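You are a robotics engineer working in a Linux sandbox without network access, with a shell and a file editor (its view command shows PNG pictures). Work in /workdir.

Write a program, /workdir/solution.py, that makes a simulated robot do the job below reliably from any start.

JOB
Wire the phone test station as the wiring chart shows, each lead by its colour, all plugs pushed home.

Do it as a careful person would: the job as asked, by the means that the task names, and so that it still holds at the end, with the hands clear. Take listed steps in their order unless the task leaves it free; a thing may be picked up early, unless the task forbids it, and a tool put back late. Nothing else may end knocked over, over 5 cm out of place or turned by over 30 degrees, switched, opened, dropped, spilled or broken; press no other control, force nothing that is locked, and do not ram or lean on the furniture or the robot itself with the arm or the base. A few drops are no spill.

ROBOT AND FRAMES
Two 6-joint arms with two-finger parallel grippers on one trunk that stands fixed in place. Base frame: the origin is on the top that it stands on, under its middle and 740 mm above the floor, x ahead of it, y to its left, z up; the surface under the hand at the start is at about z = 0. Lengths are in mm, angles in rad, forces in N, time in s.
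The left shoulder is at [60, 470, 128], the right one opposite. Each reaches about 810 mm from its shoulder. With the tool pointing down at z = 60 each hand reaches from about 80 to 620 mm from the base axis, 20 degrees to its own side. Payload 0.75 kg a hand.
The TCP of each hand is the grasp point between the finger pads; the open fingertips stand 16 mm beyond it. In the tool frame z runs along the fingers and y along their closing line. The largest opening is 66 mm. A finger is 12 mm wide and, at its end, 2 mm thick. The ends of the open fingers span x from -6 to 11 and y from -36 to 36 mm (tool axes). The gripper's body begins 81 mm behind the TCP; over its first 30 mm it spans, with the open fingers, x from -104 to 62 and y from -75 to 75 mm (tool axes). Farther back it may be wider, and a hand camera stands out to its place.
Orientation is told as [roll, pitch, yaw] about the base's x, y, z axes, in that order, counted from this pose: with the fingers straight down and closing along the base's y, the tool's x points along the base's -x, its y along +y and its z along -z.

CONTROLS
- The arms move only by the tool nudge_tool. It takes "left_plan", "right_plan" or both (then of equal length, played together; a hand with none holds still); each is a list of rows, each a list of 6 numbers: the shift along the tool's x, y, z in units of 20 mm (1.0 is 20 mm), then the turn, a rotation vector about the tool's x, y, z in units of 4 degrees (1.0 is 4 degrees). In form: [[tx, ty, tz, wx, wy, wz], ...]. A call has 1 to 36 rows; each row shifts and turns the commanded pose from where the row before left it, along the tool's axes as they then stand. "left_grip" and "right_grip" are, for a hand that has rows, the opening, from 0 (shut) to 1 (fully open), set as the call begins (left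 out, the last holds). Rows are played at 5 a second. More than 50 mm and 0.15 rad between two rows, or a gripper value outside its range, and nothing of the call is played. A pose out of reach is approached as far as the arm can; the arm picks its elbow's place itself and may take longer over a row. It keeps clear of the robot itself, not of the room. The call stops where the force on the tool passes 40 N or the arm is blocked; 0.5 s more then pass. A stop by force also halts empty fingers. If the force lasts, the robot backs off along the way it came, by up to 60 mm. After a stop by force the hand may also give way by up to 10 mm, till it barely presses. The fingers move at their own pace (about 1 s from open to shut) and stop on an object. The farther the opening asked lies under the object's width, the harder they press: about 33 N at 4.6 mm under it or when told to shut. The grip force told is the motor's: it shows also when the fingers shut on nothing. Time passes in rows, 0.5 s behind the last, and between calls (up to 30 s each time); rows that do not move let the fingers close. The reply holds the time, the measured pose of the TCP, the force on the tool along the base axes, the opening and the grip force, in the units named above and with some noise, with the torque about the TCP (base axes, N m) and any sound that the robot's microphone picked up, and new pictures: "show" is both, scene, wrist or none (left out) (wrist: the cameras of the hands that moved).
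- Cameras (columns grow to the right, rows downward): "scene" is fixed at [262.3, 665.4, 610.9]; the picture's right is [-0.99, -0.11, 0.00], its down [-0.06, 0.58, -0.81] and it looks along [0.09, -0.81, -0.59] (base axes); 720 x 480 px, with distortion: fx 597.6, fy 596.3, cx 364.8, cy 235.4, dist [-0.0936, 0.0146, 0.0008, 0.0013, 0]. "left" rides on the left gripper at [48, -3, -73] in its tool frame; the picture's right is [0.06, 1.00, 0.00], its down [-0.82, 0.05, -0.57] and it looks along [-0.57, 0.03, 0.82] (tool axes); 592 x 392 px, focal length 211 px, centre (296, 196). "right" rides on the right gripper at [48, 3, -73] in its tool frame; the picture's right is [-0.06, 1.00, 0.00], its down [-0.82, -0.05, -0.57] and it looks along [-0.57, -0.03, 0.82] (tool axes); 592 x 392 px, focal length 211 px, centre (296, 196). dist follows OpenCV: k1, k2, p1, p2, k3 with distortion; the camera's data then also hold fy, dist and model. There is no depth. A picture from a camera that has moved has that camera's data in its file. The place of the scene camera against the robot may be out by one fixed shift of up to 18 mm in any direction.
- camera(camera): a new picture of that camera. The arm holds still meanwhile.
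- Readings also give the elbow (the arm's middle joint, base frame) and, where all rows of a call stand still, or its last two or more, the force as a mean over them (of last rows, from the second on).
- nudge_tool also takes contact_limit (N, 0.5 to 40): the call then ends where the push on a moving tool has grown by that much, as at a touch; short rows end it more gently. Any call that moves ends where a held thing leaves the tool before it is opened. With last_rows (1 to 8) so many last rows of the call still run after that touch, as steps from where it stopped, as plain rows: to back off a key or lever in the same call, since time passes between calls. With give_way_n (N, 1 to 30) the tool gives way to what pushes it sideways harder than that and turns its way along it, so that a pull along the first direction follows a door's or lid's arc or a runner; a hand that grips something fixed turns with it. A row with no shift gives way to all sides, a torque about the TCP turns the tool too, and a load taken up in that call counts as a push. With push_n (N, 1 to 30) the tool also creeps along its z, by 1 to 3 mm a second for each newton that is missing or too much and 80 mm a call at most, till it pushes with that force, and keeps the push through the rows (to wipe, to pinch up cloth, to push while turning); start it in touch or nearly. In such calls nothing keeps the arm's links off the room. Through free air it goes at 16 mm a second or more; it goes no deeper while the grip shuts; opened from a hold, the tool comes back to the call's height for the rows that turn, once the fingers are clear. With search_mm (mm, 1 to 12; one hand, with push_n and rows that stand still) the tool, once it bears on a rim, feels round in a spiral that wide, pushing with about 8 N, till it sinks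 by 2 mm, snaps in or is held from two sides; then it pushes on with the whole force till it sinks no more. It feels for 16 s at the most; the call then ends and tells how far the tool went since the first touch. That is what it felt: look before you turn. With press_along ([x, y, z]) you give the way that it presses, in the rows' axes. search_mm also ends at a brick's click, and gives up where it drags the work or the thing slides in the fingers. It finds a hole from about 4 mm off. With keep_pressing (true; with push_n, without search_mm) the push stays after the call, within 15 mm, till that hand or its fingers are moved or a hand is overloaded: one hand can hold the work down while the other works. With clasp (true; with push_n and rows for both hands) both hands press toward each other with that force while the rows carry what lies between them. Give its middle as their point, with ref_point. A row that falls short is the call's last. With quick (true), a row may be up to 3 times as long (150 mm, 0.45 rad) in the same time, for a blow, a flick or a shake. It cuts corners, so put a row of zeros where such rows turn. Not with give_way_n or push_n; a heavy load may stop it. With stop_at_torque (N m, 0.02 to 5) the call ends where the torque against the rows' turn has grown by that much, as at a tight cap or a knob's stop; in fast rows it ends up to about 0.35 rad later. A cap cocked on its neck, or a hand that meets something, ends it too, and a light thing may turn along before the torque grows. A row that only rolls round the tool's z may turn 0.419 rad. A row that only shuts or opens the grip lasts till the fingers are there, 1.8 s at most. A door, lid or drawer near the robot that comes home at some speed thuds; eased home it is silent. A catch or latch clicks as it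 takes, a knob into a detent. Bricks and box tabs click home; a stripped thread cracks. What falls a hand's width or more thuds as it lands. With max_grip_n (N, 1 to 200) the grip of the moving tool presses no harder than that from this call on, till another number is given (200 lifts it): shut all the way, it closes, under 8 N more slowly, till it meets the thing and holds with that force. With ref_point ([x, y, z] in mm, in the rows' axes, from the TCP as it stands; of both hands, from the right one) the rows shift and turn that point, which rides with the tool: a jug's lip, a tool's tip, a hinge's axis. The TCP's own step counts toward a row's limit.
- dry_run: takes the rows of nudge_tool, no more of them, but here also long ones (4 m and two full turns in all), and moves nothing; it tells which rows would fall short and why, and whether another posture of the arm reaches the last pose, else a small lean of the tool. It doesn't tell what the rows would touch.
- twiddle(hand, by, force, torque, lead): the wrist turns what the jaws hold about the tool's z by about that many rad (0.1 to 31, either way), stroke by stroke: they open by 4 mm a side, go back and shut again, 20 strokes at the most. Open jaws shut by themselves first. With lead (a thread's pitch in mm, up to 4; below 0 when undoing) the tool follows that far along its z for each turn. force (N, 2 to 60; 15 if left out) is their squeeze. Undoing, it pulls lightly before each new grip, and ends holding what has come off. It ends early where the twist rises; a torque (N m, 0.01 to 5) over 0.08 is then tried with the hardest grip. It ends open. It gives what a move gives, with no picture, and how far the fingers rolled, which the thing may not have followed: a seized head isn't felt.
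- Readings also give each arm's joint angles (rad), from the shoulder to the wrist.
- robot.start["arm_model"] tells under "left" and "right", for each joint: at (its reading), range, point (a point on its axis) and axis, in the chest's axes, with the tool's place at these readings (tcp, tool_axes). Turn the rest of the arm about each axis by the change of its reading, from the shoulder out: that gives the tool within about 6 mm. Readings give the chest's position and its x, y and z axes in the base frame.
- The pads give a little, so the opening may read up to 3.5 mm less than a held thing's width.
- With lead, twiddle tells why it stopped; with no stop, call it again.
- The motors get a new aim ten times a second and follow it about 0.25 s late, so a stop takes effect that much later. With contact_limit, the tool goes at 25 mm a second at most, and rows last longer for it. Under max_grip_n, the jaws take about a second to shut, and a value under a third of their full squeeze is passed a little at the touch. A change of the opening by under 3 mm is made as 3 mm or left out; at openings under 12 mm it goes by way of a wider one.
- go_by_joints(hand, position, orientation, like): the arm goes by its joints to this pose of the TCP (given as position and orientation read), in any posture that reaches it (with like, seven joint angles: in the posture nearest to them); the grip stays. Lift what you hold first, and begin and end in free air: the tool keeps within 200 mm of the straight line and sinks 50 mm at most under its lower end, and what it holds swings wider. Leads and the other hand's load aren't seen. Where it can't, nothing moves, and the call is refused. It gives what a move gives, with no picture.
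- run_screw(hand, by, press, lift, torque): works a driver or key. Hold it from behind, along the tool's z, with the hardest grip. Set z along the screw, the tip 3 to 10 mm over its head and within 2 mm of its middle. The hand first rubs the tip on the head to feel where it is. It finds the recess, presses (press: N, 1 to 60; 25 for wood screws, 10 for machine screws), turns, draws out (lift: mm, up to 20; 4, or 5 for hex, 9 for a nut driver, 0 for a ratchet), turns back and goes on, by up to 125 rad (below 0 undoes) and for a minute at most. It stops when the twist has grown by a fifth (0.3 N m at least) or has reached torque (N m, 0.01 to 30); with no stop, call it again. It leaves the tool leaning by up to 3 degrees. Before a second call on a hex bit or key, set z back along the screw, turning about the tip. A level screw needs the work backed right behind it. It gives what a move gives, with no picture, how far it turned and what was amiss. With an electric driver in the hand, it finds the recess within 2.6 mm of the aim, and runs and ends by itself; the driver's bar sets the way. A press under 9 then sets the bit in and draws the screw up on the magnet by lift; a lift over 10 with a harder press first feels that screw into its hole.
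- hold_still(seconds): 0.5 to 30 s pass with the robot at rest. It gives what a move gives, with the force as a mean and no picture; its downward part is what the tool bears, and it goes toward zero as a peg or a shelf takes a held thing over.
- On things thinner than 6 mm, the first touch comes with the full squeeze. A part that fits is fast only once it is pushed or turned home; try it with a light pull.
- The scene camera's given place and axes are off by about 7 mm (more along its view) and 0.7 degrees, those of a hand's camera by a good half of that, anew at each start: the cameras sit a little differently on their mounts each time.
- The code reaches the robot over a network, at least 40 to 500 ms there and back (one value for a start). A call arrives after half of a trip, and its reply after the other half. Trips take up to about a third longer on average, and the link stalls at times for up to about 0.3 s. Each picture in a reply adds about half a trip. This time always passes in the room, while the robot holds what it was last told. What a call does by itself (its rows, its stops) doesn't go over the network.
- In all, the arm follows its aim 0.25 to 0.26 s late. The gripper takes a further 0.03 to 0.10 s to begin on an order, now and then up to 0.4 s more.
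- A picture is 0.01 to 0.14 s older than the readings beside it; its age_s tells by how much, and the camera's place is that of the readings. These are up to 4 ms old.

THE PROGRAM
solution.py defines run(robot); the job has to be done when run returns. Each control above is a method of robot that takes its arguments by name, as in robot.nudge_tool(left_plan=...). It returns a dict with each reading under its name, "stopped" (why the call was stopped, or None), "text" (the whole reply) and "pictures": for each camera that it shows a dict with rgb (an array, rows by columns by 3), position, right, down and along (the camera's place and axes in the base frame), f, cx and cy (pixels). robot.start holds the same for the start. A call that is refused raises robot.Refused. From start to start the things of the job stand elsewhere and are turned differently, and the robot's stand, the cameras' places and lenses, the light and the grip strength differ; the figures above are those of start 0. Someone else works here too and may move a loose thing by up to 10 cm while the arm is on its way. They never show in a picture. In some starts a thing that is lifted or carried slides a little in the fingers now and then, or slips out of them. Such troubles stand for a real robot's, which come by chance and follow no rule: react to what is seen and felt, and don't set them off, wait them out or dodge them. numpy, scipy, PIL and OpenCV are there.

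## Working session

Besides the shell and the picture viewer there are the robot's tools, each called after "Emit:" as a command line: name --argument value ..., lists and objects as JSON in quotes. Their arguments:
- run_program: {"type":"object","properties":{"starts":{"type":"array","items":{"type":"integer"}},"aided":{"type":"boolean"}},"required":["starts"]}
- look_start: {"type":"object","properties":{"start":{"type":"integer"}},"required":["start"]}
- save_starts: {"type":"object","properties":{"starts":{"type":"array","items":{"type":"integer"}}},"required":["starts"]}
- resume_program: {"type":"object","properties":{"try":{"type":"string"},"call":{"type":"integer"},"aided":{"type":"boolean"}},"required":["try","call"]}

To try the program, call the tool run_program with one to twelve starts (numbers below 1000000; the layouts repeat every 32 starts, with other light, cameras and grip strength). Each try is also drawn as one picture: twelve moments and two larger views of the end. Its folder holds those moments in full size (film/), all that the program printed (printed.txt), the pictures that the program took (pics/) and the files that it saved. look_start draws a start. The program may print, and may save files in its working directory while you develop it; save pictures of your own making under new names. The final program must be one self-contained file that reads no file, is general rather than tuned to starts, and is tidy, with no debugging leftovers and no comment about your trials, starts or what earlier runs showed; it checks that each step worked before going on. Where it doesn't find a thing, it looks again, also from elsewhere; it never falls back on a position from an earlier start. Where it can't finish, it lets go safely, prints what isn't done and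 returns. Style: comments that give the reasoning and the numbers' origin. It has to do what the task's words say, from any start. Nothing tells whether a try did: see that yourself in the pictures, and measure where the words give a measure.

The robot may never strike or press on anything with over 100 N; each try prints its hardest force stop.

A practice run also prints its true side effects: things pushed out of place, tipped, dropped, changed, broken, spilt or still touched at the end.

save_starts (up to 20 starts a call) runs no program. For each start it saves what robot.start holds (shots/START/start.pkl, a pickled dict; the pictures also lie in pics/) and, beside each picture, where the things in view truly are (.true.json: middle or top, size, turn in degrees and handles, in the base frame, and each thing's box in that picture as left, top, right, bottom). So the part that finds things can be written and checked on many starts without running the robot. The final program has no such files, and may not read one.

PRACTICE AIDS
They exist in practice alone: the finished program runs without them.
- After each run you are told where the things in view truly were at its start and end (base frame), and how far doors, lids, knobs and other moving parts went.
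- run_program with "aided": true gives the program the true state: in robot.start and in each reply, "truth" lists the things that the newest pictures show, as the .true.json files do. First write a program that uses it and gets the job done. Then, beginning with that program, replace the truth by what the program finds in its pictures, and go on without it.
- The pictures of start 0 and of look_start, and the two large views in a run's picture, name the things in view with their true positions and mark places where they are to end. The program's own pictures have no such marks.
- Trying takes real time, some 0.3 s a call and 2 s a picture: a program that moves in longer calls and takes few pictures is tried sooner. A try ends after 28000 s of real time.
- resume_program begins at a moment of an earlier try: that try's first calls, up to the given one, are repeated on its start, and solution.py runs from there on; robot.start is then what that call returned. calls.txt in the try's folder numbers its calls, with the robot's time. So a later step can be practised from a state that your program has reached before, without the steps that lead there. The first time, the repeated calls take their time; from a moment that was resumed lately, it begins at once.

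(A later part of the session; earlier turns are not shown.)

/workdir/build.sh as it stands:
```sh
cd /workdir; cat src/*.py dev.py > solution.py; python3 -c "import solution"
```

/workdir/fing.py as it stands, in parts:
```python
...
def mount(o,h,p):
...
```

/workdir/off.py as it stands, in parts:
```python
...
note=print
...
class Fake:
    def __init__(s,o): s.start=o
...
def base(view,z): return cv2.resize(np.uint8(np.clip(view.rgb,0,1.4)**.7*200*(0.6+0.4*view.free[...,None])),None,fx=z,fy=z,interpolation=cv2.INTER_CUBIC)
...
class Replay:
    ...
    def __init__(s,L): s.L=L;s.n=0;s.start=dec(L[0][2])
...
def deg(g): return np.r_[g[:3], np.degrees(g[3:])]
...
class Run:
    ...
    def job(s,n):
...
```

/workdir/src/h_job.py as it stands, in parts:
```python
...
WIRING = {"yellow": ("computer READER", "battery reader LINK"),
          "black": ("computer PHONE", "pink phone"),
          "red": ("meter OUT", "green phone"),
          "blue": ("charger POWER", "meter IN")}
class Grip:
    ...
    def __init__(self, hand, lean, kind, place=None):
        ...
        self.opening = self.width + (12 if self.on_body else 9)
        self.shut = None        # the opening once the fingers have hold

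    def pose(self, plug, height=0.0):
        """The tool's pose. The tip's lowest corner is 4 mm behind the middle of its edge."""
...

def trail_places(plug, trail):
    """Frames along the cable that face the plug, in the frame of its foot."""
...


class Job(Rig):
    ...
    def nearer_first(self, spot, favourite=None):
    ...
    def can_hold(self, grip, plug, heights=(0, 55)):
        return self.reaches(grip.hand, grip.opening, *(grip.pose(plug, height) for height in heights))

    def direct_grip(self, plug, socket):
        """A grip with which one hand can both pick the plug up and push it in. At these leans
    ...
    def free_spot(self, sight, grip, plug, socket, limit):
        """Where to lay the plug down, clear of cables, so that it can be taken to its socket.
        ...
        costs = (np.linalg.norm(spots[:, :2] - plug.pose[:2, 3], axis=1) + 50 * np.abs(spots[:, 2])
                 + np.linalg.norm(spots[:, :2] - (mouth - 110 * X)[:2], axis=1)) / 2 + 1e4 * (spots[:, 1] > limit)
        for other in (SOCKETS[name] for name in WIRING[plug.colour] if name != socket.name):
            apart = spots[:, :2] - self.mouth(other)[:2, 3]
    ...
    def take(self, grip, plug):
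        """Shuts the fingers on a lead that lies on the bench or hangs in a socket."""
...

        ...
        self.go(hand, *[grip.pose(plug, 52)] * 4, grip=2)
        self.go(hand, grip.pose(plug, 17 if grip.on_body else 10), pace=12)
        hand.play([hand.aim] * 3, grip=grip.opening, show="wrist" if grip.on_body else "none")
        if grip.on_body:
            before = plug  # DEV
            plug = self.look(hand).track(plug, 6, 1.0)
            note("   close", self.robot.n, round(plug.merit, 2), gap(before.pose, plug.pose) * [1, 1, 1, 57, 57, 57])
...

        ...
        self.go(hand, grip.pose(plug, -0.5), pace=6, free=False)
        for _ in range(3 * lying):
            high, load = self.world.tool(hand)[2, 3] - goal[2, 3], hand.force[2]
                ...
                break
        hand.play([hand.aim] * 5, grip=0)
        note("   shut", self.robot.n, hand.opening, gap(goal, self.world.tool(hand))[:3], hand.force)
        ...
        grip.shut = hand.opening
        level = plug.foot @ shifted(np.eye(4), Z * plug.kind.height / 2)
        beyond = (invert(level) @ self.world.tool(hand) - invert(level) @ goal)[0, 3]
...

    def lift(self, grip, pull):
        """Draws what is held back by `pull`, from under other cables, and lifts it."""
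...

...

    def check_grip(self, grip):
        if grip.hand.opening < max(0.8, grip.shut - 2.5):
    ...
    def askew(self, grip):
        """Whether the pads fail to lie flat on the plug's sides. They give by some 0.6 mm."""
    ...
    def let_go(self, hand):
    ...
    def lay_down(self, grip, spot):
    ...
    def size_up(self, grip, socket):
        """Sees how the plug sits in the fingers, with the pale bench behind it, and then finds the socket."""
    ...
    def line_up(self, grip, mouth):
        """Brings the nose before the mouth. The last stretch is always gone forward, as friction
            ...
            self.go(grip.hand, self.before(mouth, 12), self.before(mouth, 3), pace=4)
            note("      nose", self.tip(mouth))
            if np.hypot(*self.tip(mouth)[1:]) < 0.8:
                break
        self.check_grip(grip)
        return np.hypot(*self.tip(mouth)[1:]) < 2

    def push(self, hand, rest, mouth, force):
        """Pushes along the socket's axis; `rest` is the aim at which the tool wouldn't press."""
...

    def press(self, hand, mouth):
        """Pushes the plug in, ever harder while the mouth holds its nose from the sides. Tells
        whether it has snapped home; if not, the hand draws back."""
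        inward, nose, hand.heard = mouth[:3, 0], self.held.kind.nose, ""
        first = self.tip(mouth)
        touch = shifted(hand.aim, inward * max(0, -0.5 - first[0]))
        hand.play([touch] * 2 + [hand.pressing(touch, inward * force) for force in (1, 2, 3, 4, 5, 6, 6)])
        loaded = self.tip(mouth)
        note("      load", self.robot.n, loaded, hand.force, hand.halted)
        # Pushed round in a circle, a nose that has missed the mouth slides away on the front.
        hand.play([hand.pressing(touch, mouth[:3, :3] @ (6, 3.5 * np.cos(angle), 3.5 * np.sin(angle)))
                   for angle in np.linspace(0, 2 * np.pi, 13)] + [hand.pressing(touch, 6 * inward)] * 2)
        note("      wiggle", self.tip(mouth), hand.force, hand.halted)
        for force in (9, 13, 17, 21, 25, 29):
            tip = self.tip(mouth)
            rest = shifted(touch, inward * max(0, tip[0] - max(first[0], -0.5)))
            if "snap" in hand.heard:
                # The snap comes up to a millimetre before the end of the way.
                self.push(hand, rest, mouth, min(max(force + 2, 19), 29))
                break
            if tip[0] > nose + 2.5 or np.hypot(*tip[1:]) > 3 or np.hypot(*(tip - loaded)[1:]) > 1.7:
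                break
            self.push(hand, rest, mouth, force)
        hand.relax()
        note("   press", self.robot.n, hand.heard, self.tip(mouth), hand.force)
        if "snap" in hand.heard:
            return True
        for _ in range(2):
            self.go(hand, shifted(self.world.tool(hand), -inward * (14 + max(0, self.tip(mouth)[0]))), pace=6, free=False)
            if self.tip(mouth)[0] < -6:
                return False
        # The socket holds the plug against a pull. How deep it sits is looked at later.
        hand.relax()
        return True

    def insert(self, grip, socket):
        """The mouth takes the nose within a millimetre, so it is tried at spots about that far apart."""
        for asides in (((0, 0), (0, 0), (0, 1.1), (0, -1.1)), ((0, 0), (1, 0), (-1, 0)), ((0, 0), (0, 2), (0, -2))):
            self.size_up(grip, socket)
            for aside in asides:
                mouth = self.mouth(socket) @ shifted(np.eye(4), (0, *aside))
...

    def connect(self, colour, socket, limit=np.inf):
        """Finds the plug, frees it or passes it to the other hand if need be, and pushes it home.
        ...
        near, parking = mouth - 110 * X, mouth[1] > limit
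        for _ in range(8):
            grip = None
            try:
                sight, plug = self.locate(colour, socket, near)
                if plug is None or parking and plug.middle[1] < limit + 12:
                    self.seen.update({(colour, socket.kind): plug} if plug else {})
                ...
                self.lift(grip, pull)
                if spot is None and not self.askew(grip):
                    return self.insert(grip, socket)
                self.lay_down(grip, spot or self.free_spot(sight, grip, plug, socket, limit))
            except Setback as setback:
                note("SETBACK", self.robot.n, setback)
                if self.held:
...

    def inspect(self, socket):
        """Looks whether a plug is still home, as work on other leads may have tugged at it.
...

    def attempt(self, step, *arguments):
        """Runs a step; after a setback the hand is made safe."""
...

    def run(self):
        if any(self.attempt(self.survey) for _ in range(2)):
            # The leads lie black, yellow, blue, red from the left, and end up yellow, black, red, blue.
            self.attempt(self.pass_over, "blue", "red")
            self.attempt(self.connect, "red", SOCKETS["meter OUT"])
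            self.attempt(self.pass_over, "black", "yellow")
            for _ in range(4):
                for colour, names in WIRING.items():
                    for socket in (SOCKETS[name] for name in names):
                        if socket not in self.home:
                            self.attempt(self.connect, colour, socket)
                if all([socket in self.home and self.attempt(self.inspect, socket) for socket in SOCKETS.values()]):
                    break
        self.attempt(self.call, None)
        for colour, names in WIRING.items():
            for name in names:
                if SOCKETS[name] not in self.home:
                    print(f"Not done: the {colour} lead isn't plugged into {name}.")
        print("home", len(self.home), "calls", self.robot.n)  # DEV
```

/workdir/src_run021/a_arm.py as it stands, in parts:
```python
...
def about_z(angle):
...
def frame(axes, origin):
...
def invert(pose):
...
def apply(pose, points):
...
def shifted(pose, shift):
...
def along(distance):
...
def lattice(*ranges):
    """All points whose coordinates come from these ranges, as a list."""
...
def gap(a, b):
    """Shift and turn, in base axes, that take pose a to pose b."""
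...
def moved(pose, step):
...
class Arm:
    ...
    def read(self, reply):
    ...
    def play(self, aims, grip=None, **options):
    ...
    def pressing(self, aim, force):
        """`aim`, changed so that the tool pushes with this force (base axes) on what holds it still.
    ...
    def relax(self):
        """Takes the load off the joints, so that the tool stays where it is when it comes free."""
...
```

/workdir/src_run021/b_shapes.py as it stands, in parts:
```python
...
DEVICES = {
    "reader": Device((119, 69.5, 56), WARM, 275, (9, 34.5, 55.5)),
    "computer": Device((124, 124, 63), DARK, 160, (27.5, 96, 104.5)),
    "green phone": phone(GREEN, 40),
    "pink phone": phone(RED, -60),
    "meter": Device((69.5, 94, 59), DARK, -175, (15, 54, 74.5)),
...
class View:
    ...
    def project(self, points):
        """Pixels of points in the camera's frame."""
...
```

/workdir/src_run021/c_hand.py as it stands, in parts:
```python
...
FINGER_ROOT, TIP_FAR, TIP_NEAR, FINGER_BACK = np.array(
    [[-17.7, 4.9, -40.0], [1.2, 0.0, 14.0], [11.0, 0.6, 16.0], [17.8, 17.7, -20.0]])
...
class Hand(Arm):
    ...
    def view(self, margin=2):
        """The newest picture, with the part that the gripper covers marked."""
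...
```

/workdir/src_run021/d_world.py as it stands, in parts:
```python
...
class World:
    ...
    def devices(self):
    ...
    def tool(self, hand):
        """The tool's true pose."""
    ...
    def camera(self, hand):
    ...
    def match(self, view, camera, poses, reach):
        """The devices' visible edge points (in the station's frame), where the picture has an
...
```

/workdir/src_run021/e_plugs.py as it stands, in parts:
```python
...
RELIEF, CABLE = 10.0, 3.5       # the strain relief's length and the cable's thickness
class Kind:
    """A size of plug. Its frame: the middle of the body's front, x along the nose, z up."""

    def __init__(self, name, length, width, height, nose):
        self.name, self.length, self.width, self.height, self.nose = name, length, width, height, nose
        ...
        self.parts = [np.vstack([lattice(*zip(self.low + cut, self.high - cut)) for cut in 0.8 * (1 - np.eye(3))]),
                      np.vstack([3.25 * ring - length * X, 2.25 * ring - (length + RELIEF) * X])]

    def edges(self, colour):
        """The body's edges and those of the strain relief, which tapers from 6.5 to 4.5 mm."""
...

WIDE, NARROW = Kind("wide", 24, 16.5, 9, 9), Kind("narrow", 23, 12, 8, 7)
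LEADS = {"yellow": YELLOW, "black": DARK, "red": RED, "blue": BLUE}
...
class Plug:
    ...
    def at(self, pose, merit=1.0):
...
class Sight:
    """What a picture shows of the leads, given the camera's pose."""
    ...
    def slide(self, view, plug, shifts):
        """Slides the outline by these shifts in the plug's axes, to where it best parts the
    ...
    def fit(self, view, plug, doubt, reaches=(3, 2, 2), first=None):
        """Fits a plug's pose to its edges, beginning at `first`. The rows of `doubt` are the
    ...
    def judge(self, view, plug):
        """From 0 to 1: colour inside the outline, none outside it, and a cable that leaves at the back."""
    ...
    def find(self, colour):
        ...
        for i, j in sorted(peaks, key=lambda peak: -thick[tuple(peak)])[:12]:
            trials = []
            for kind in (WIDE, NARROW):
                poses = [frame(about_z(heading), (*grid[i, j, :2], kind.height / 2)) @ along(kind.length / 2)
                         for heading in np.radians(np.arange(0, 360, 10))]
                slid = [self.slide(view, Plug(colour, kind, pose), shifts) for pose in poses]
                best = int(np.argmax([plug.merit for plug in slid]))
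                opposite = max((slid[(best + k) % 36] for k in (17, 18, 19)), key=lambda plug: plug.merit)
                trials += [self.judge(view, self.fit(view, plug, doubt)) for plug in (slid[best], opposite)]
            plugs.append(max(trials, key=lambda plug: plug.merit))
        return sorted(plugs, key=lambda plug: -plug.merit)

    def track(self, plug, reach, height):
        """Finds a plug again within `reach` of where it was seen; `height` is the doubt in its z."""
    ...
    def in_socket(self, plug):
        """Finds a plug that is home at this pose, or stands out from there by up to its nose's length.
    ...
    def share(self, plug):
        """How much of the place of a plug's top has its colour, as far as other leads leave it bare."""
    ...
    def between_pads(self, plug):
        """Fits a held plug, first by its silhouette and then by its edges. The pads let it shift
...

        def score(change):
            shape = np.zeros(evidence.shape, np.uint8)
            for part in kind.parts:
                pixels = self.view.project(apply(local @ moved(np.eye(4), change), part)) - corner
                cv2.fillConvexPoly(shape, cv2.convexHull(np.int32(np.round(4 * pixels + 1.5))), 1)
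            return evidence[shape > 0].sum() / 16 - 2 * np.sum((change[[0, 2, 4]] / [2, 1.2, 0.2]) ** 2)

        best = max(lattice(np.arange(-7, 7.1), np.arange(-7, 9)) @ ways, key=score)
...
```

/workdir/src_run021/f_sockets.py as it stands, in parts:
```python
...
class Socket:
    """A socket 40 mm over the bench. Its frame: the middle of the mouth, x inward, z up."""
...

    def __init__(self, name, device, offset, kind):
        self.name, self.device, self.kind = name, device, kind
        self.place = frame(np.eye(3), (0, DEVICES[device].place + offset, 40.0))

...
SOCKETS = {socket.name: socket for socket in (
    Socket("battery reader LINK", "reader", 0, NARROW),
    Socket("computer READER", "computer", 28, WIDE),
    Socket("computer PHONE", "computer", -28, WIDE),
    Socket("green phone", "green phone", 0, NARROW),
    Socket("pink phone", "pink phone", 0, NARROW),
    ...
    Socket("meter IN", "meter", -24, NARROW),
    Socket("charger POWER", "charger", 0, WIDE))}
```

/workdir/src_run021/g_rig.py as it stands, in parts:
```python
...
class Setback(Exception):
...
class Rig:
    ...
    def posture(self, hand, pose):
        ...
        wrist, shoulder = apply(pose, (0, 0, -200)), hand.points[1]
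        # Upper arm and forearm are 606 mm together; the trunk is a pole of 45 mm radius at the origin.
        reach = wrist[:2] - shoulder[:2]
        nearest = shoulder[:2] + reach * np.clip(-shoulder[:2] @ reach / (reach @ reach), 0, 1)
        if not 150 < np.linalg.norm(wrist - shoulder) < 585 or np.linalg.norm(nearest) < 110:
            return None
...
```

```bash
cd /workdir && cat > ed.py <<'E'
def sub(path, old, new, n=1):
    s=open(path).read(); assert s.count(old)==n,(path,old,s.count(old)); open(path,'w').write(s.replace(old,new))
def cut(path,a,b,new):
    s=open(path).read(); assert s.count(a)==1,(a,s.count(a)); i=s.index(a); j=s.index(b,i) if b else len(s); open(path,'w').write(s[:i]+new+s[j:])
a,b,c,d,e,f,g,h=['src/'+x+'.py' for x in 'a_arm b_shapes c_hand d_world e_plugs f_sockets g_rig h_job'.split()]
E
python3 - <<'E'
from ed import *
sub(g,"if not 150 < np.linalg.norm(wrist - shoulder) < 585","if not 190 < np.linalg.norm(wrist - shoulder) < 585")
sub(g,"# Upper arm and forearm are 606 mm together; the trunk is a pole of 45 mm radius at the origin.","# Upper arm and forearm are 606 mm together, and folded tightly the arm meets its own base.\n        # The trunk is a pole of 45 mm radius at the origin.")
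# --- nose in the silhouette
sub(e,'''                      np.vstack([3.25 * ring - length * X, 2.25 * ring - (length + RELIEF) * X])]
''','''                      np.vstack([3.25 * ring - length * X, 2.25 * ring - (length + RELIEF) * X])]
        self.nose_corners = lattice((0, nose), *[(-half, half) for half in np.array(nose_size) / 2])
''')
sub(e,"def __init__(self, name, length, width, height, nose):","def __init__(self, name, length, width, height, nose, nose_size):")
sub(e,'Kind("wide", 24, 16.5, 9, 9), Kind("narrow", 23, 12, 8, 7)','Kind("wide", 24, 16.5, 9, 9, (12, 4.5)), Kind("narrow", 23, 12, 8, 7, (8.3, 2.6))')
sub(e,'''            for part in kind.parts:
                pixels = self.view.project(apply(local @ moved(np.eye(4), change), part)) - corner
                cv2.fillConvexPoly(shape, cv2.convexHull(np.int32(np.round(4 * pixels + 1.5))), 1)
            return evidence[shape > 0].sum() / 16 - 2 * np.sum((change[[0, 2, 4]] / [2, 1.2, 0.2]) ** 2)
''','''            for part, mark in zip([kind.nose_corners, *kind.parts], (2, 1, 1)):
                pixels = self.view.project(apply(local @ moved(np.eye(4), change), part)) - corner
                cv2.fillConvexPoly(shape, cv2.convexHull(np.int32(np.round(4 * pixels + 1.5))), mark)
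            # The metal nose is bright or dark with what it mirrors, so it may pass for black.
            total = evidence[shape == 1].sum() + (plug.colour == "black") * np.maximum(evidence[shape == 2], 0).sum()
            return total / 16 - 2 * np.sum((change[[0, 2, 4]] / [2, 1.2, 0.2]) ** 2)
''')
# --- both kinds are kept where the picture can't tell
cut(e,"            trials = []\n","        return sorted(plugs",'''            trials = []
            for kind in (WIDE, NARROW):
                poses = [frame(about_z(heading), (*grid[i, j, :2], kind.height / 2)) @ along(kind.length / 2)
                         for heading in np.radians(np.arange(0, 360, 10))]
                slid = [self.slide(view, Plug(colour, kind, pose), shifts) for pose in poses]
                best = int(np.argmax([plug.merit for plug in slid]))
                opposite = max((slid[(best + k) % 36] for k in (17, 18, 19)), key=lambda plug: plug.merit)
                trials.append(max((self.judge(view, self.fit(view, plug, doubt)) for plug in (slid[best], opposite)),
                                  key=lambda plug: plug.merit))
            # Where another lead hides one side, the picture doesn't tell the kind, and both are kept.
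            plugs += [plug for plug in trials if plug.merit > max(trial.merit for trial in trials) - 0.1]
''')
sub(f,'''    def __init__(self, name, device, offset, kind):
        self.name, self.device, self.kind = name, device, kind
        self.place = frame(np.eye(3), (0, DEVICES[device].place + offset, 40.0))''','''    def __init__(self, name, device, offset, kind, proud=0.0):
        self.name, self.kind = name, kind
        self.place = frame(np.eye(3), (-proud, DEVICES[device].place + offset, 40.0))''')
sub(f,'Socket("charger POWER", "charger", 0, WIDE)','Socket("charger POWER", "charger", 0, WIDE, 0.8)')

sub(h,'''        return self.reaches(grip.hand, grip.opening, *(grip.pose(plug, height) for height in heights))
''','''        return self.reaches(grip.hand, grip.opening, *(grip.pose(plug, height) for height in heights)) \\
            and not any(self.brushes(grip, plug, self.mouth(socket)) for socket in self.home)

    def brushes(self, grip, plug, mouth):
        """Whether the fingers, which widen upward, would meet another plug that is home in this
        mouth, or the stiff first stretch of its cable."""
        if not 15 < np.linalg.norm(mouth[:3, 3] - plug.pose[:3, 3]) < 250:
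            return False
        points = apply(mouth, np.vstack([lattice((-2, -12, -24), (-8, 8), [0]), lattice((-33, -42, -50), [0], [-2])]))
        x, y, z = np.vstack([apply(invert(grip.pose(plug, height)), points) for height in (0, 12, 24, 36)]).T
        up = TIP_NEAR[2] - z
        return np.any((up > -4) & (-2 - 0.33 * up < x) & (x < 14 + 0.25 * up) & (np.abs(y) < grip.opening / 2 + 4 + 0.47 * up))
''')
sub(h,'''/ 2 + 1e4 * (spots[:, 1] > limit)
''','''/ 2
        costs += 2 * np.clip(spots[:, 1] - limit + 30, 0, 30) + 1e4 * (spots[:, 1] > limit)
''')
sub(h,'''        self.go(hand, grip.pose(plug, 17 if grip.on_body else 10), pace=12)
        hand.play([hand.aim] * 3, grip=grip.opening, show="wrist" if grip.on_body else "none")
''','''        self.go(hand, grip.pose(plug, 17 if grip.on_body else 10), pace=12)
        self.check_way(hand)
        hand.play([hand.aim] * 3, grip=grip.opening, show="wrist" if grip.on_body else "none")
        self.check_way(hand)
''')
sub(h,'''    def check_grip(self, grip):''','''    def check_way(self, hand):
        """In free air the force reads up to 5 N."""
        if np.linalg.norm(hand.force) > 7:
            raise Setback("something is in the fingers' way")

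    def check_grip(self, grip):''')
cut(h,"        for _ in range(3 * lying):","        hand.play([hand.aim] * 5, grip=0)",'''        for _ in range(4 * lying):
            high = self.world.tool(hand)[2, 3] - goal[2, 3]
            note("   down", gap(goal, self.world.tool(hand))[:3], hand.force)
            if hand.force[2] > 2.5 or high < -1.5:
                break
            hand.play([shifted(hand.aim, -Z * np.clip(high, 0.7, 2))] * 3)
        if hand.force[2] > 8:
            hand.play([hand.pressing(hand.aim, hand.force * (1 - 5 / hand.force[2]))] * 3)
''')
cut(h,"        level = plug.foot","    def lift",'''        # The pads centre the plug between them. Along them, it sits as far off as the hand has ended.
        level = plug.foot @ shifted(np.eye(4), Z * plug.kind.height / 2)
        ahead, _, high = (invert(level) @ self.world.tool(hand) - invert(level) @ goal)[:3, 3]
        self.held = plug.at(invert(goal) @ level @ shifted(np.eye(4), (-ahead, 0, -max(high, 0) if lying else -high)))
        if grip.on_body and high > 4:
            raise Setback("the fingers stand on something")

''')
cut(h,"    def press(self","    def connect",'''    def press(self, hand, mouth):
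        """Pushes the plug in, ever harder while the mouth holds its nose from the sides. Tells
        whether it is in; if not, the hand draws back."""
        inward, nose, hand.heard = mouth[:3, 0], self.held.kind.nose, ""
        first = self.tip(mouth)
        touch = shifted(hand.aim, inward * max(0, -0.5 - first[0]))
        hand.play([touch] * 2 + [hand.pressing(touch, inward * force) for force in (1, 2, 3, 4, 5, 6, 6)])
        loaded = self.tip(mouth)
        note("      load", self.robot.n, loaded, hand.force, hand.halted)
        if loaded[0] > -0.6:
            # Pushed round in a circle, a nose that has missed the mouth slides away on the front.
            hand.play([hand.pressing(touch, mouth[:3, :3] @ (6, 3.5 * np.cos(angle), 3.5 * np.sin(angle)))
                       for angle in np.linspace(0, 2 * np.pi, 13)] + [hand.pressing(touch, 6 * inward)] * 2)
            note("      wiggle", self.tip(mouth), hand.force, hand.halted)
        for force in (9, 13, 17, 21, 25, 29):
            tip = self.tip(mouth)
            rest = shifted(touch, inward * max(0, tip[0] - max(first[0], -0.5)))
            if "snap" in hand.heard:
                # The snap comes up to a millimetre before the end of the way.
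                self.push(hand, rest, mouth, min(max(force + 2, 19), 29))
                break
            if not -0.6 < tip[0] < nose + 2.5 or np.hypot(*tip[1:]) > 3 or np.hypot(*(tip - loaded)[1:]) > 1.7:
                break
            self.push(hand, rest, mouth, force)
        hand.relax()
        note("   press", self.robot.n, hand.heard, self.tip(mouth), hand.force)
        if "snap" in hand.heard:
            return True
        if loaded[0] < -0.6:
            # The nose met the front early. Pictures leave a doubt mainly along the line of sight, so it is that far ahead on it.
            ray = apply(self.held.pose, nose * X) - hand.mount[:3, 3]
            self.held.pose = shifted(self.held.pose, ray * -loaded[0] / (ray @ self.held.pose[:3, 0]))
        for _ in range(2):
            self.go(hand, shifted(self.world.tool(hand), -inward * (14 + max(0, self.tip(mouth)[0]))), pace=6, free=False)
            if self.tip(mouth)[0] < -6:
                return False
        hand.relax()        # the socket holds the plug against a pull
        return True

    def insert(self, grip, socket):
        """The mouth takes the nose within a millimetre, so it is tried at spots about that far apart.
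        A miss may shift the plug in the fingers, so it is sized up each time."""
        for aside in ((0, 0), (0, 0), (0, 1.1), (0, -1.1), self.chance.uniform(-1.8, 1.8, 2)):
            self.size_up(grip, socket)
            mouth = self.mouth(socket) @ shifted(np.eye(4), (0, *aside))
            note("   peck", aside)
            if self.line_up(grip, mouth) and self.press(grip.hand, mouth):
                self.home[socket] = self.held.colour
                self.let_go(grip.hand)
                if "snap" not in grip.hand.heard:
                    self.inspect(socket, doubtful=True)
                return
        raise Setback("the plug doesn't go in")

''')
sub(h,'''            note("      nose", self.tip(mouth))
            if np.hypot(*self.tip(mouth)[1:]) < 0.8:
                break
        self.check_grip(grip)
        return np.hypot(*self.tip(mouth)[1:]) < 2
''','''            note("      nose", self.tip(mouth), grip.hand.force)
            touching = grip.hand.force @ mouth[:3, 0] < -4
            if touching or np.hypot(*self.tip(mouth)[1:]) < 0.8:
                break
        self.check_grip(grip)
        return touching or np.hypot(*self.tip(mouth)[1:]) < 2
''')
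sub(h,'''                if spot is None and not self.askew(grip):
                    return self.insert(grip, socket)
                self.lay_down(grip, spot or self.free_spot(sight, grip, plug, socket, limit))
''','''                if spot is None and not self.askew(grip):
                    self.insert(grip, socket)
                else:
                    self.lay_down(grip, spot or self.free_spot(sight, grip, plug, socket, limit))
''')
sub(h,'''        for _ in range(8):
            grip = None
            try:''','''        for _ in range(8):
            if socket in self.home:
                return
            grip = None
            try:''')
cut(h,"    def inspect","    def attempt",'''    def inspect(self, socket, doubtful=False):
        """Looks whether a plug is home, as work on other leads may have tugged at it. One that
        stands out, or never snapped, is pushed again. Tells whether all was well."""
        plugs, shares = [], []
        for shift in ((0, 0, 0), (-25, 25, 0), (-25, -25, 0)):
            spot = apply(self.mouth(socket), -12 * X)
            sight = self.look_down(spot + shift, self.nearer_first(spot))
            seated = Plug(self.home[socket], socket.kind, self.mouth(socket))
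            plug = sight.in_socket(seated)
            plugs.append(plug.at(invert(seated.pose) @ plug.pose, plug.merit))
            shares.append(sight.share(seated))
            note("inspect", self.robot.n, socket.name, round(plug.merit, 2), round(-plugs[-1].pose[0, 3], 1), round(np.degrees(plug.heading)), sight.share(seated), self.world.fit)
            if plug.merit > 0.65:
                break
        plug = max(plugs, key=lambda plug: plug.merit)
        if plug.merit < 0.4 and any(share is not None and share < 0.6 for share in shares):
            del self.home[socket]
            return False
        # A plug that is home shows its body 0 to 1.3 mm before the mouth.
        if not doubtful and (plug.merit < 0.4 or plug.pose[0, 3] > -1.7 and abs(plug.heading) < 0.09):
            return True
        self.push_again(plug.at(self.mouth(socket) @ plug.pose), socket)
        return False

    def push_again(self, plug, socket):
        """Takes a plug that hangs in its socket, sets it straight and pushes it home."""
        grip = self.direct_grip(plug, socket)
        if grip is None:
            raise Setback("no hand can take the plug in its socket")
        hand = grip.hand
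        self.take(grip, plug)
        self.held = None        # whatever happens, it is to be left in the socket
        mouth = self.mouth(socket)
        straighten = frame(about_z(self.world.state[2] - plug.heading), (0, 0, 0))
        self.go(hand, mouth @ straighten @ invert(mouth) @ self.world.tool(hand), pace=3, free=False)
        rest = hand.aim
        for force in (8, 16, 22, 27):
            self.push(hand, rest, mouth, force)
        hand.relax()
        self.let_go(hand)

''')
cut(h,"    def run(self)","        print(\"home\"",'''    def run(self):
        sound = []
        if any(self.attempt(self.survey) for _ in range(2)):
            # The leads lie black, yellow, blue, red from the left, and end up yellow, black, red, blue.
            self.attempt(self.pass_over, "blue", "red")
            self.attempt(self.connect, "red", SOCKETS["meter OUT"])
            self.attempt(self.pass_over, "black", "yellow")
            for _ in range(5):
                for colour, names in WIRING.items():
                    # The end that goes farther out is last, so that it passes over the other.
                    for socket in sorted((SOCKETS[name] for name in names), key=lambda socket: abs(socket.place[1, 3])):
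                        self.attempt(self.connect, colour, socket)
                sound = [socket for socket in SOCKETS.values() if socket in self.home and self.attempt(self.inspect, socket)]
                if len(sound) == len(SOCKETS):
                    break
        self.attempt(self.call, None)
        for colour, names in WIRING.items():
            for name in names:
                if SOCKETS[name] not in sound:
                    print(f"Not done: the {colour} lead isn't seen to be home in {name}.")
''')
E
sh build.sh && cat > t8.py <<'E'
from off import *
import re
np.set_printoptions(suppress=True,precision=1,linewidth=200)
for run in (20,21):
  for d in sorted(glob.glob(f'runs/{run:03d}_start*')):
    s=int(d.split('start')[1]); R=Run(run,s); col=None
    for l in open(d+'/notes.txt'):
        m=re.match(r'\d+ (\w+) (.*?) \[',l)
        if m: col=m.group(1); first=True
        m=re.match(r'   held (\d+) (\S+) (\[.*?\])',l)
        if m and col=='black' and first:
            first=False; n=int(m.group(1)); J0=R.job(n-1); J,H,S=R.sight(n); tool=J.world.tool(H); S=Sight(H.view(1),J.world.camera(H),J.world.devices())
            prior=J0.held.at(tool@J0.held.pose); p=S.between_pads(prior)
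            print(run,s,n,p.kind.name,m.group(2),np.array(m.group(3)[1:-1].split(),float)[[0,2,4]],'->',round(p.merit,2),deg(gap(np.eye(4),invert(prior.pose)@p.pose))[[0,2,4]])
E
python3 t8.py
```

```text
20 0 113 wide 1.0 [-0.9 -0.6  3.3] -> 1.0 [-1.  -0.6  3.4]
20 0 183 narrow 1.0 [-1.2 -1.   8.4] -> 1.0 [-1.2 -1.   8.4]
20 1 229 wide 1.0 [-0.7 -0.2 -0.4] -> 1.0 [-0.8 -0.3 -0.2]
20 1 251 narrow 1.0 [1.1 0.2 2.1] -> 1.0 [1.1 0.2 2.3]
20 2 199 wide 1.0 [-0.4 -0.1  0.1] -> 1.0 [-0.4 -0.2  0.4]
20 2 280 narrow 1.0 [ 1.4  1.  -6.3] -> 1.0 [ 1.4  1.  -6.1]
20 3 155 wide 0.89 [  2.2   1.7 -13.3] -> 1.0 [-0.7 -0.4  2.4]
20 3 269 narrow 1.0 [-0.6 -0.3  0.4] -> 1.0 [-0.6 -0.3  0.4]
20 3 313 wide 1.0 [ 0.8 -0.2  6.6] -> 1.0 [ 0.8 -0.2  6.7]
20 4 290 wide 1.0 [-1.1 -0.9  8.1] -> 1.0 [-1.1 -1.   8.1]
20 5 191 wide 0.94 [-1.8 -1.   4.7] -> 1.0 [-1.8 -1.   4.9]
21 0 122 narrow 1.0 [-0.6 -0.4  3.1] -> 1.0 [-0.6 -0.4  3.1]
21 0 212 wide 1.0 [ 0.2 -0.2  3.4] -> 1.0 [ 0.2 -0.2  3.4]
21 11 84 narrow 1.0 [-0.2 -0.2  1.6] -> 1.0 [-0.2 -0.2  1.7]
21 11 194 wide 0.87 [ 1.7  1.  -4.5] -> 1.0 [-0.6 -0.6  4.9]
21 2 98 narrow 1.0 [ 0.8 -0.1  4.7] -> 1.0 [ 0.8 -0.1  4.7]
21 2 185 wide 1.0 [ 0.  -0.2  3.5] -> 1.0 [ 0.  -0.2  3.6]
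21 3 92 narrow 1.0 [1.3 0.4 1.3] -> 0.88 [ 1.6 -0.1  7.4]
21 3 182 wide 0.78 [  3.1   1.9 -11.4] -> 1.0 [ 0.3 -0.1  3.1]
21 4 86 narrow 1.0 [0.6 0.1 1.3] -> 1.0 [0.6 0.1 1.4]
21 4 175 wide 1.0 [-0.4 -0.4  3.8] -> 1.0 [-0.4 -0.4  3.8]
21 9 84 narrow 1.0 [-0.6 -0.3  1.2] -> 1.0 [-0.6 -0.3  1.3]
21 9 175 wide 1.0 [-1.4 -0.8  4. ] -> 1.0 [-1.4 -0.8  4.1]
```

```bash
cd /workdir && python3 - <<'E'
from ed import *
cut(e,"        def score(change):","    def trail",'''        def score(change, dark_nose):
            shape = np.zeros(evidence.shape, np.uint8)
            for part, mark in zip([kind.nose_corners, *kind.parts], (2, 1, 1)):
                pixels = self.view.project(apply(local @ moved(np.eye(4), change), part)) - corner
                cv2.fillConvexPoly(shape, cv2.convexHull(np.int32(np.round(4 * pixels + 1.5))), mark)
            total = evidence[shape == 1].sum() + dark_nose * np.maximum(evidence[shape == 2], 0).sum()
            return total / 16 - 2 * np.sum((change[[0, 2, 4]] / [2, 1.2, 0.2]) ** 2)

        doubt, fits = np.vstack([ways, np.diag([0.05, 0.4, 0.05, 0.01, 0.001, 0.015])]), []
        # The metal nose is bright or dark with what it mirrors, so it may pass for black.
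        for dark_nose in {False, plug.colour == "black"}:
            best = max(lattice(np.arange(-7, 7.1), np.arange(-7, 9)) @ ways, key=lambda change: score(change, dark_nose))
            for step in (0.4, 0.15):
                best = max(best + lattice(*[np.arange(-2, 3) * step] * 2) @ ways, key=lambda change: score(change, dark_nose))
            fits.append(self.fit(view, plug.at(plug.pose @ moved(np.eye(4), best)), doubt, (2, 2)))
        return max(fits[::-1], key=lambda plug: plug.merit)

''')
s=open(h).read()
import re
s=re.sub(r', "rough", round\(sight.rough.merit\).*\n',')\n',s); open(h,'w').write(s)
sub(h,'''        if grip.on_body and high > 4:
            raise Setback("the fingers stand on something")
''','''        grip.shallow = high > 3.5
''')
sub(h,'''        self.shut = None        # the opening once the fingers have hold
''','''        self.shut = None        # the opening once the fingers have hold
        self.shallow = False    # whether they stood on something, and have hold of the plug's top only
''')
sub(h,"if spot is None and not self.askew(grip):","if spot is None and not grip.shallow and not self.askew(grip):")
E
sh build.sh; python3 t8.py | awk '{printf "%s ", $0; if (NR%2==0) print ""}' | grep -n "21 3\|20 3\|21 11" | cut -c1-170
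```

```text
4:20 3 155 wide 0.89 [  2.2   1.7 -13.3] -> 1.0 [-0.7 -0.4  2.4] 20 3 269 narrow 1.0 [-0.6 -0.3  0.4] -> 1.0 [-0.6 -0.3  0.4] 
5:20 3 313 wide 1.0 [ 0.8 -0.2  6.6] -> 1.0 [ 0.8 -0.2  6.7] 20 4 290 wide 1.0 [-1.1 -0.9  8.1] -> 1.0 [-1.1 -1.   8.1] 
7:21 0 212 wide 1.0 [ 0.2 -0.2  3.4] -> 1.0 [ 0.2 -0.2  3.4] 21 11 84 narrow 1.0 [-0.2 -0.2  1.6] -> 1.0 [-0.2 -0.2  1.7] 
8:21 11 194 wide 0.87 [ 1.7  1.  -4.5] -> 1.0 [-0.6 -0.6  4.9] 21 2 98 narrow 1.0 [ 0.8 -0.1  4.7] -> 1.0 [ 0.8 -0.1  4.7] 
9:21 2 185 wide 1.0 [ 0.  -0.2  3.5] -> 1.0 [ 0.  -0.2  3.6] 21 3 92 narrow 1.0 [1.3 0.4 1.3] -> 1.0 [1.3 0.4 1.3] 
10:21 3 182 wide 0.78 [  3.1   1.9 -11.4] -> 1.0 [ 0.3 -0.1  3.1] 21 4 86 narrow 1.0 [0.6 0.1 1.3] -> 1.0 [0.6 0.1 1.4] 
```

Emit:
run_program --starts '[5,6,7,8,10,12,13,14]' --aided true

```text
start 5: the program ran to its end; ended at 755 s after 314 calls; force stops 0; side effects: none; picture: runs/022_start5/film.png
truly, at the start (base frame, mm): yellow test lead middle [204.0, 137.0, 4.0]; wide yellow plug middle [323.0, 136.0, 5.0], turned -110.0 degrees; narrow yellow plug middle [305.0, 67.0, 4.0], turned -108.0 degrees; black test lead middle [286.0, 201.0, 2.0]; wide black plug middle [369.0, 292.0, 5.0], turned -59.0 degrees; narrow black plug middle [401.0, 230.0, 4.0], turned -59.0 degrees; red test lead middle [156.0, -154.0, 2.0]; wide red plug middle [272.0, -118.0, 5.0], turned -90.0 degrees; narrow red plug middle [271.0, -188.0, 4.0], turned -90.0 degrees; blue test lead middle [170.0, 3.0, 2.0]; wide blue plug middle [291.0, 3.0, 5.0], turned -107.0 degrees; narrow blue plug middle [270.0, -64.0, 4.0], turned -107.0 degrees; wiring chart middle [646.0, -65.0, 162.0], turned -94.0 degrees
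truly, at the end (base frame, mm): yellow test lead middle [325.0, 243.0, 21.0]; wide yellow plug middle [430.0, 199.0, 39.0], turned -91.0 degrees; narrow yellow plug middle [429.0, 285.0, 40.0], turned -90.0 degrees; black test lead middle [324.0, 46.0, 19.0]; wide black plug middle [430.0, 142.0, 39.0], turned -90.0 degrees; narrow black plug middle [429.0, -50.0, 40.0], turned -90.0 degrees; red test lead middle [344.0, -47.0, 24.0]; wide red plug middle [430.0, -140.0, 40.0], turned -92.0 degrees; narrow red plug middle [429.0, 50.0, 39.0], turned -90.0 degrees; blue test lead middle [325.0, -225.0, 20.0]; wide blue plug middle [430.0, -265.0, 40.0], turned -91.0 degrees; narrow blue plug middle [429.0, -189.0, 39.0], turned -90.0 degrees; yellow cloth middle [381.0, 623.0, 25.0], its own corners [[423.0, 511.0, 3.0], [407.0, 619.0, 11.0], [269.0, 698.0, 3.0], [467.0, 687.0, 3.0]], 27% lying open
home 8 calls 314

start 6: the program ran to its end; ended at 686 s after 358 calls; force stops 0; side effects: none; picture: runs/022_start6/film.png
truly, at the start (base frame, mm): yellow test lead middle [172.0, 192.0, 2.0]; wide yellow plug middle [294.0, 184.0, 5.0], turned -110.0 degrees; narrow yellow plug middle [268.0, 119.0, 4.0], turned -110.0 degrees; black test lead middle [159.0, 291.0, 2.0]; wide black plug middle [280.0, 294.0, 5.0], turned -105.0 degrees; narrow black plug middle [261.0, 227.0, 4.0], turned -105.0 degrees; red test lead middle [199.0, -122.0, 2.0]; wide red plug middle [320.0, -111.0, 5.0], turned -101.0 degrees; narrow red plug middle [305.0, -179.0, 4.0], turned -101.0 degrees; blue test lead middle [255.0, 22.0, 2.0]; wide blue plug middle [376.0, 24.0, 5.0], turned -106.0 degrees; narrow blue plug middle [355.0, -43.0, 4.0],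 turned -106.0 degrees; wiring chart middle [611.0, 11.0, 162.0], turned -93.0 degrees; yellow cloth middle [332.0, 673.0, 25.0], its own corners [[373.0, 561.0, 3.0], [357.0, 669.0, 11.0], [219.0, 748.0, 3.0], [417.0, 737.0, 3.0]], 27% lying open
truly, at the end (base frame, mm): yellow test lead middle [276.0, 296.0, 21.0]; wide yellow plug middle [380.0, 248.0, 39.0], turned -90.0 degrees; narrow yellow plug middle [379.0, 335.0, 40.0], turned -90.0 degrees; black test lead middle [274.0, 95.0, 20.0]; wide black plug middle [380.0, 192.0, 39.0], turned -90.0 degrees; narrow black plug middle [379.0, 0.0, 40.0], turned -90.0 degrees; red test lead middle [297.0, 8.0, 29.0]; wide red plug middle [380.0, -91.0, 40.0], turned -91.0 degrees; narrow red plug middle [379.0, 100.0, 40.0], turned -90.0 degrees; blue test lead middle [275.0, -177.0, 21.0]; wide blue plug middle [380.0, -215.0, 40.0], turned -91.0 degrees; narrow blue plug middle [379.0, -139.0, 40.0], turned -90.0 degrees
home 8 calls 358

start 7: the program ran to its end; ended at 636 s after 314 calls; force stops 0; side effects: none; picture: runs/022_start7/film.png
truly, at the start (base frame, mm): yellow test lead middle [180.0, 164.0, 2.0]; wide yellow plug middle [298.0, 135.0, 5.0], turned -120.0 degrees; narrow yellow plug middle [262.0, 76.0, 4.0], turned -120.0 degrees; black test lead middle [162.0, 299.0, 2.0]; wide black plug middle [283.0, 299.0, 5.0], turned -107.0 degrees; narrow black plug middle [262.0, 232.0, 4.0], turned -107.0 degrees; red test lead middle [46.0, -215.0, 2.0]; wide red plug middle [137.0, -135.0, 5.0], turned -66.0 degrees; narrow red plug middle [165.0, -200.0, 4.0], turned -66.0 degrees; blue test lead middle [165.0, -74.0, 2.0]; wide blue plug middle [281.0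, -39.0, 5.0], turned -90.0 degrees; narrow blue plug middle [280.0, -109.0, 4.0], turned -90.0 degrees; wiring chart middle [576.0, 58.0, 162.0], turned -91.0 degrees; yellow cloth middle [282.0, 623.0, 25.0], its own corners [[323.0, 511.0, 3.0], [307.0, 619.0, 11.0], [169.0, 698.0, 3.0], [367.0, 687.0, 3.0]], 27% lying open
truly, at the end (base frame, mm): yellow test lead middle [226.0, 239.0, 21.0]; wide yellow plug middle [330.0, 198.0, 40.0], turned -91.0 degrees; narrow yellow plug middle [329.0, 285.0, 40.0], turned -90.0 degrees; black test lead middle [224.0, 47.0, 21.0]; wide black plug middle [330.0, 142.0, 41.0], turned -90.0 degrees; narrow black plug middle [329.0, -50.0, 40.0], turned -92.0 degrees; red test lead middle [239.0, -48.0, 30.0]; wide red plug middle [330.0, -141.0, 40.0], turned -91.0 degrees; narrow red plug middle [329.0, 50.0, 40.0], turned -89.0 degrees; blue test lead middle [226.0, -219.0, 20.0]; wide blue plug middle [330.0, -265.0, 40.0], turned -91.0 degrees; narrow blue plug middle [329.0, -189.0, 40.0], turned -90.0 degrees; yellow cloth middle [282.0, 623.0, 25.0], its own corners [[323.0, 511.0, 3.0], [307.0, 619.0, 11.0], [169.0, 698.0, 3.0], [367.0, 687.0, 3.0]], 27% lying open
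home 8 calls 314

start 8: the program ran to its end; ended at 977 s after 431 calls; force stops 0; side effects: none; picture: runs/022_start8/film.png
truly, at the start (base frame, mm): yellow test lead middle [216.0, 73.0, 2.0]; wide yellow plug middle [318.0, 139.0, 5.0], turned -74.0 degrees; narrow yellow plug middle [336.0, 71.0, 4.0], turned -74.0 degrees; black test lead middle [212.0, 303.0, 2.0]; wide black plug middle [332.0, 283.0, 5.0], turned -116.0 degrees; narrow black plug middle [301.0, 221.0, 4.0], turned -116.0 degrees; red test lead middle [84.0, -99.0, 4.0]; wide red plug middle [208.0, -78.0, 5.0], turned -98.0 degrees; narrow red plug middle [189.0, -151.0, 5.0], turned -97.0 degrees; blue test lead middle [183.0, -89.0, 2.0]; wide blue plug middle [257.0, 9.0, 5.0], turned -53.0 degrees; narrow blue plug middle [295.0, -50.0, 4.0], turned -53.0 degrees; wiring chart middle [591.0, 62.0, 162.0], turned -90.0 degrees
truly, at the end (base frame, mm): yellow test lead middle [276.0, 292.0, 21.0]; wide yellow plug middle [380.0, 248.0, 40.0], turned -90.0 degrees; narrow yellow plug middle [379.0, 335.0, 40.0], turned -90.0 degrees; black test lead middle [274.0, 97.0, 20.0]; wide black plug middle [380.0, 192.0, 40.0], turned -90.0 degrees; narrow black plug middle [379.0, 0.0, 40.0], turned -90.0 degrees; red test lead middle [295.0, 14.0, 31.0]; wide red plug middle [380.0, -91.0, 40.0], turned -91.0 degrees; narrow red plug middle [379.0, 100.0, 40.0], turned -90.0 degrees; blue test lead middle [276.0, -176.0, 23.0]; wide blue plug middle [380.0, -215.0, 40.0], turned -90.0 degrees; narrow blue plug middle [379.0, -139.0, 40.0], turned -89.0 degrees
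home 8 calls 431

start 10: the program ran to its end; ended at 1078 s after 469 calls; force stops 0; side effects: none; picture: runs/022_start10/film.png
truly, at the start (base frame, mm): yellow test lead middle [197.0, -11.0, 3.0]; wide yellow plug middle [309.0, 38.0, 5.0], turned -84.0 degrees; narrow yellow plug middle [316.0, -32.0, 4.0], turned -84.0 degrees; black test lead middle [209.0, 206.0, 2.0]; wide black plug middle [327.0, 179.0, 5.0], turned -120.0 degrees; narrow black plug middle [292.0, 119.0, 4.0], turned -120.0 degrees; red test lead middle [186.0, -163.0, 2.0]; wide red plug middle [304.0, -193.0, 5.0], turned -121.0 degrees; narrow red plug middle [266.0, -253.0, 4.0], turned -121.0 degrees; blue test lead middle [137.0, -39.0, 2.0]; wide blue plug middle [257.0, -19.0, 5.0], turned -98.0 degrees; narrow blue plug middle [246.0, -89.0, 4.0], turned -98.0 degrees; wiring chart middle [625.0, 16.0, 162.0], turned -93.0 degrees
truly, at the end (base frame, mm): yellow test lead middle [275.0, 189.0, 20.0]; wide yellow plug middle [380.0, 148.0, 39.0], turned -91.0 degrees; narrow yellow plug middle [379.0, 235.0, 40.0], turned -90.0 degrees; black test lead middle [283.0, -8.0, 10.0]; wide black plug middle [266.0, -11.0, 7.0], turned -131.0 degrees; narrow black plug middle [379.0, -100.0, 40.0], turned -91.0 degrees; red test lead middle [299.0, -111.0, 22.0]; wide red plug middle [380.0, -191.0, 40.0], turned -91.0 degrees; narrow red plug middle [379.0, 0.0, 40.0], turned -89.0 degrees; blue test lead middle [304.0, -219.0, 24.0]; wide blue plug middle [380.0, -315.0, 40.0], turned -91.0 degrees; narrow blue plug middle [379.0, -239.0, 39.0], turned -89.0 degrees
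Not done: the black lead isn't seen to be home in computer PHONE.
home 7 calls 469

start 12: the program crashed; ended at 907 s after 401 calls; force stops 0; side effects: st black lead narrow is still touched; picture: runs/022_start12/film.png
truly, at the start (base frame, mm): yellow test lead middle [269.0, 45.0, 3.0]; wide yellow plug middle [385.0, 6.0, 5.0], turned -126.0 degrees; narrow yellow plug middle [342.0, -50.0, 4.0], turned -125.0 degrees; black test lead middle [278.0, 125.0, 3.0]; wide black plug middle [368.0, 205.0, 5.0], turned -65.0 degrees; narrow black plug middle [398.0, 142.0, 4.0], turned -65.0 degrees; red test lead middle [165.0, -195.0, 2.0]; wide red plug middle [281.0, -231.0, 5.0], turned -124.0 degrees; narrow red plug middle [240.0, -289.0, 4.0], turned -124.0 degrees; blue test lead middle [217.0, -77.0, 2.0]; wide blue plug middle [335.0, -103.0, 5.0], turned -119.0 degrees; narrow blue plug middle [300.0, -164.0, 4.0], turned -119.0 degrees; wiring chart middle [667.0, -74.0, 162.0], turned -91.0 degrees
truly, at the end (base frame, mm): yellow test lead middle [327.0, 125.0, 23.0]; wide yellow plug middle [430.0, 99.0, 40.0], turned 88.0 degrees; narrow yellow plug middle [371.0, 232.0, 7.0], turned 88.0 degrees; black test lead middle [340.0, -15.0, 25.0]; wide black plug middle [291.0, 140.0, 9.0], turned 17.0 degrees; narrow black plug middle [428.0, -150.0, 40.0], turned -90.0 degrees; red test lead middle [350.0, -122.0, 33.0]; wide red plug middle [430.0, -241.0, 40.0], turned -92.0 degrees; narrow red plug middle [429.0, -50.0, 40.0], turned -90.0 degrees; blue test lead middle [325.0, -323.0, 21.0]; wide blue plug middle [431.0, -365.0, 40.0], turned -90.0 degrees; narrow blue plug middle [429.0, -289.0, 40.0], turned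 -90.0 degrees; yellow cloth middle [381.0, 523.0, 25.0], its own corners [[423.0, 411.0, 3.0], [407.0, 519.0, 11.0], [269.0, 598.0, 3.0], [467.0, 587.0, 3.0]], 27% lying open; wiring chart middle [667.0, -74.0, 162.0], turned -91.0 degrees
Traceback (most recent call last):
  File "solution.py", line 1689, in run
    _run(_Rec(robot))
    ~~~~^^^^^^^^^^^^^
  File "solution.py", line 1664, in run
    Job(robot).run()
    ~~~~~~~~~~~~~~^^
  File "solution.py", line 1652, in run
    sound = [socket for socket in SOCKETS.values() if socket in self.home and self.attempt(self.inspect, socket)]
                                                                              ~~~~~~~~~~~~^^^^^^^^^^^^^^^^^^^^^^
  File "solution.py", line 1634, in attempt
    return step(*arguments)
  File "solution.py", line 1611, in inspect
    self.push_again(plug.at(self.mouth(socket) @ plug.pose), socket)
    ~~~~~~~~~~~~~~~^^^^^^^^^^^^^^^^^^^^^^^^^^^^^^^^^^^^^^^^^^^^^^^^^
  File "solution.py", line 1627, in push_again
    self.push(hand, rest, mouth, force)
    ~~~~~~~~~^^^^^^^^^^^^^^^^^^^^^^^^^^
  File "solution.py", line 1482, in push
    note("      push", force, self.tip(mouth), hand.force, hand.heard, hand.halted and hand.halted[:60])
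                              ~~~~~~~~^^^^^^^
  File "solution.py", line 1439, in tip
    return apply(invert(mouth) @ self.world.tool(self.busy) @ self.held.pose, (self.held.kind.nose, 0, 0))
                                                              ^^^^^^^^^^^^^^
AttributeError: 'NoneType' object has no attribute 'pose'

start 13: the program ran to its end; ended at 1673 s after 873 calls; force stops 0; side effects: none; picture: runs/022_start13/film.png
truly, at the start (base frame, mm): yellow test lead middle [147.0, 3.0, 2.0]; wide yellow plug middle [236.0, 86.0, 5.0], turned -64.0 degrees; narrow yellow plug middle [266.0, 23.0, 4.0], turned -64.0 degrees; black test lead middle [143.0, 205.0, 2.0]; wide black plug middle [245.0, 271.0, 5.0], turned -74.0 degrees; narrow black plug middle [263.0, 203.0, 4.0], turned -74.0 degrees; red test lead middle [183.0, -148.0, 3.0]; wide red plug middle [301.0, -187.0, 5.0], turned -121.0 degrees; narrow red plug middle [256.0, -238.0, 4.0], turned -125.0 degrees; blue test lead middle [185.0, -85.0, 3.0]; wide blue plug middle [308.0, -65.0, 5.0], turned -97.0 degrees; narrow blue plug middle [293.0, -128.0, 4.0], turned -95.0 degrees; wiring chart middle [550.0, 73.0, 162.0], turned -92.0 degrees; yellow cloth middle [282.0, 623.0, 25.0], its own corners [[323.0, 511.0, 3.0], [307.0, 619.0, 11.0], [169.0, 698.0, 3.0], [367.0, 687.0, 3.0]], 27% lying open
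truly, at the end (base frame, mm): yellow test lead middle [226.0, 239.0, 22.0]; wide yellow plug middle [330.0, 198.0, 40.0], turned -91.0 degrees; narrow yellow plug middle [329.0, 285.0, 40.0], turned -90.0 degrees; black test lead middle [224.0, 48.0, 19.0]; wide black plug middle [330.0, 142.0, 40.0], turned -90.0 degrees; narrow black plug middle [329.0, -49.0, 40.0], turned -92.0 degrees; red test lead middle [229.0, -72.0, 17.0]; wide red plug middle [330.0, -140.0, 40.0], turned 88.0 degrees; narrow red plug middle [251.0, 43.0, 6.0], turned 86.0 degrees; blue test lead middle [249.0, -171.0, 29.0]; wide blue plug middle [330.0, -264.0, 40.0], turned -92.0 degrees; narrow blue plug middle [329.0, -189.0, 40.0], turned -91.0 degrees; yellow cloth middle [282.0, 623.0, 25.0], its own corners [[323.0, 511.0, 3.0], [307.0, 619.0, 11.0], [169.0, 698.0, 3.0], [367.0, 687.0, 3.0]], 27% lying open
Not done: the red lead isn't seen to be home in green phone.
home 7 calls 873

start 14: the program ran to its end; ended at 666 s after 320 calls; force stops 0; side effects: none; picture: runs/022_start14/film.png
truly, at the start (base frame, mm): yellow test lead middle [129.0, 165.0, 2.0]; wide yellow plug middle [250.0, 145.0, 5.0], turned -110.0 degrees; narrow yellow plug middle [218.0, 85.0, 4.0], turned -117.0 degrees; black test lead middle [103.0, 294.0, 2.0]; wide black plug middle [239.0, 284.0, 5.0], turned -101.0 degrees; narrow black plug middle [183.0, 231.0, 4.0], turned -101.0 degrees; red test lead middle [108.0, -196.0, 2.0]; wide red plug middle [208.0, -127.0, 5.0], turned -72.0 degrees; narrow red plug middle [228.0, -194.0, 4.0], turned -72.0 degrees; blue test lead middle [196.0, 1.0, 2.0]; wide blue plug middle [315.0, -28.0, 5.0], turned -120.0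 degrees; narrow blue plug middle [278.0, -87.0, 4.0], turned -120.0 degrees; wiring chart middle [575.0, 6.0, 162.0], turned -89.0 degrees
truly, at the end (base frame, mm): yellow test lead middle [226.0, 241.0, 22.0]; wide yellow plug middle [330.0, 198.0, 40.0], turned -91.0 degrees; black test lead middle [224.0, 45.0, 19.0]; wide black plug middle [330.0, 142.0, 39.0], turned -89.0 degrees; narrow black plug middle [329.0, -50.0, 40.0], turned -90.0 degrees; red test lead middle [244.0, -48.0, 24.0]; wide red plug middle [330.0, -141.0, 40.0], turned -91.0 degrees; narrow red plug middle [329.0, 50.0, 40.0], turned -90.0 degrees; blue test lead middle [225.0, -228.0, 21.0]; wide blue plug middle [330.0, -265.0, 40.0], turned -91.0 degrees; narrow blue plug middle [329.0, -189.0, 41.0], turned -90.0 degrees; yellow cloth middle [282.0, 623.0, 25.0], its own corners [[323.0, 511.0, 3.0], [307.0, 619.0, 11.0], [169.0, 698.0, 3.0], [367.0, 687.0, 3.0]], 27% lying open
home 8 calls 320
```

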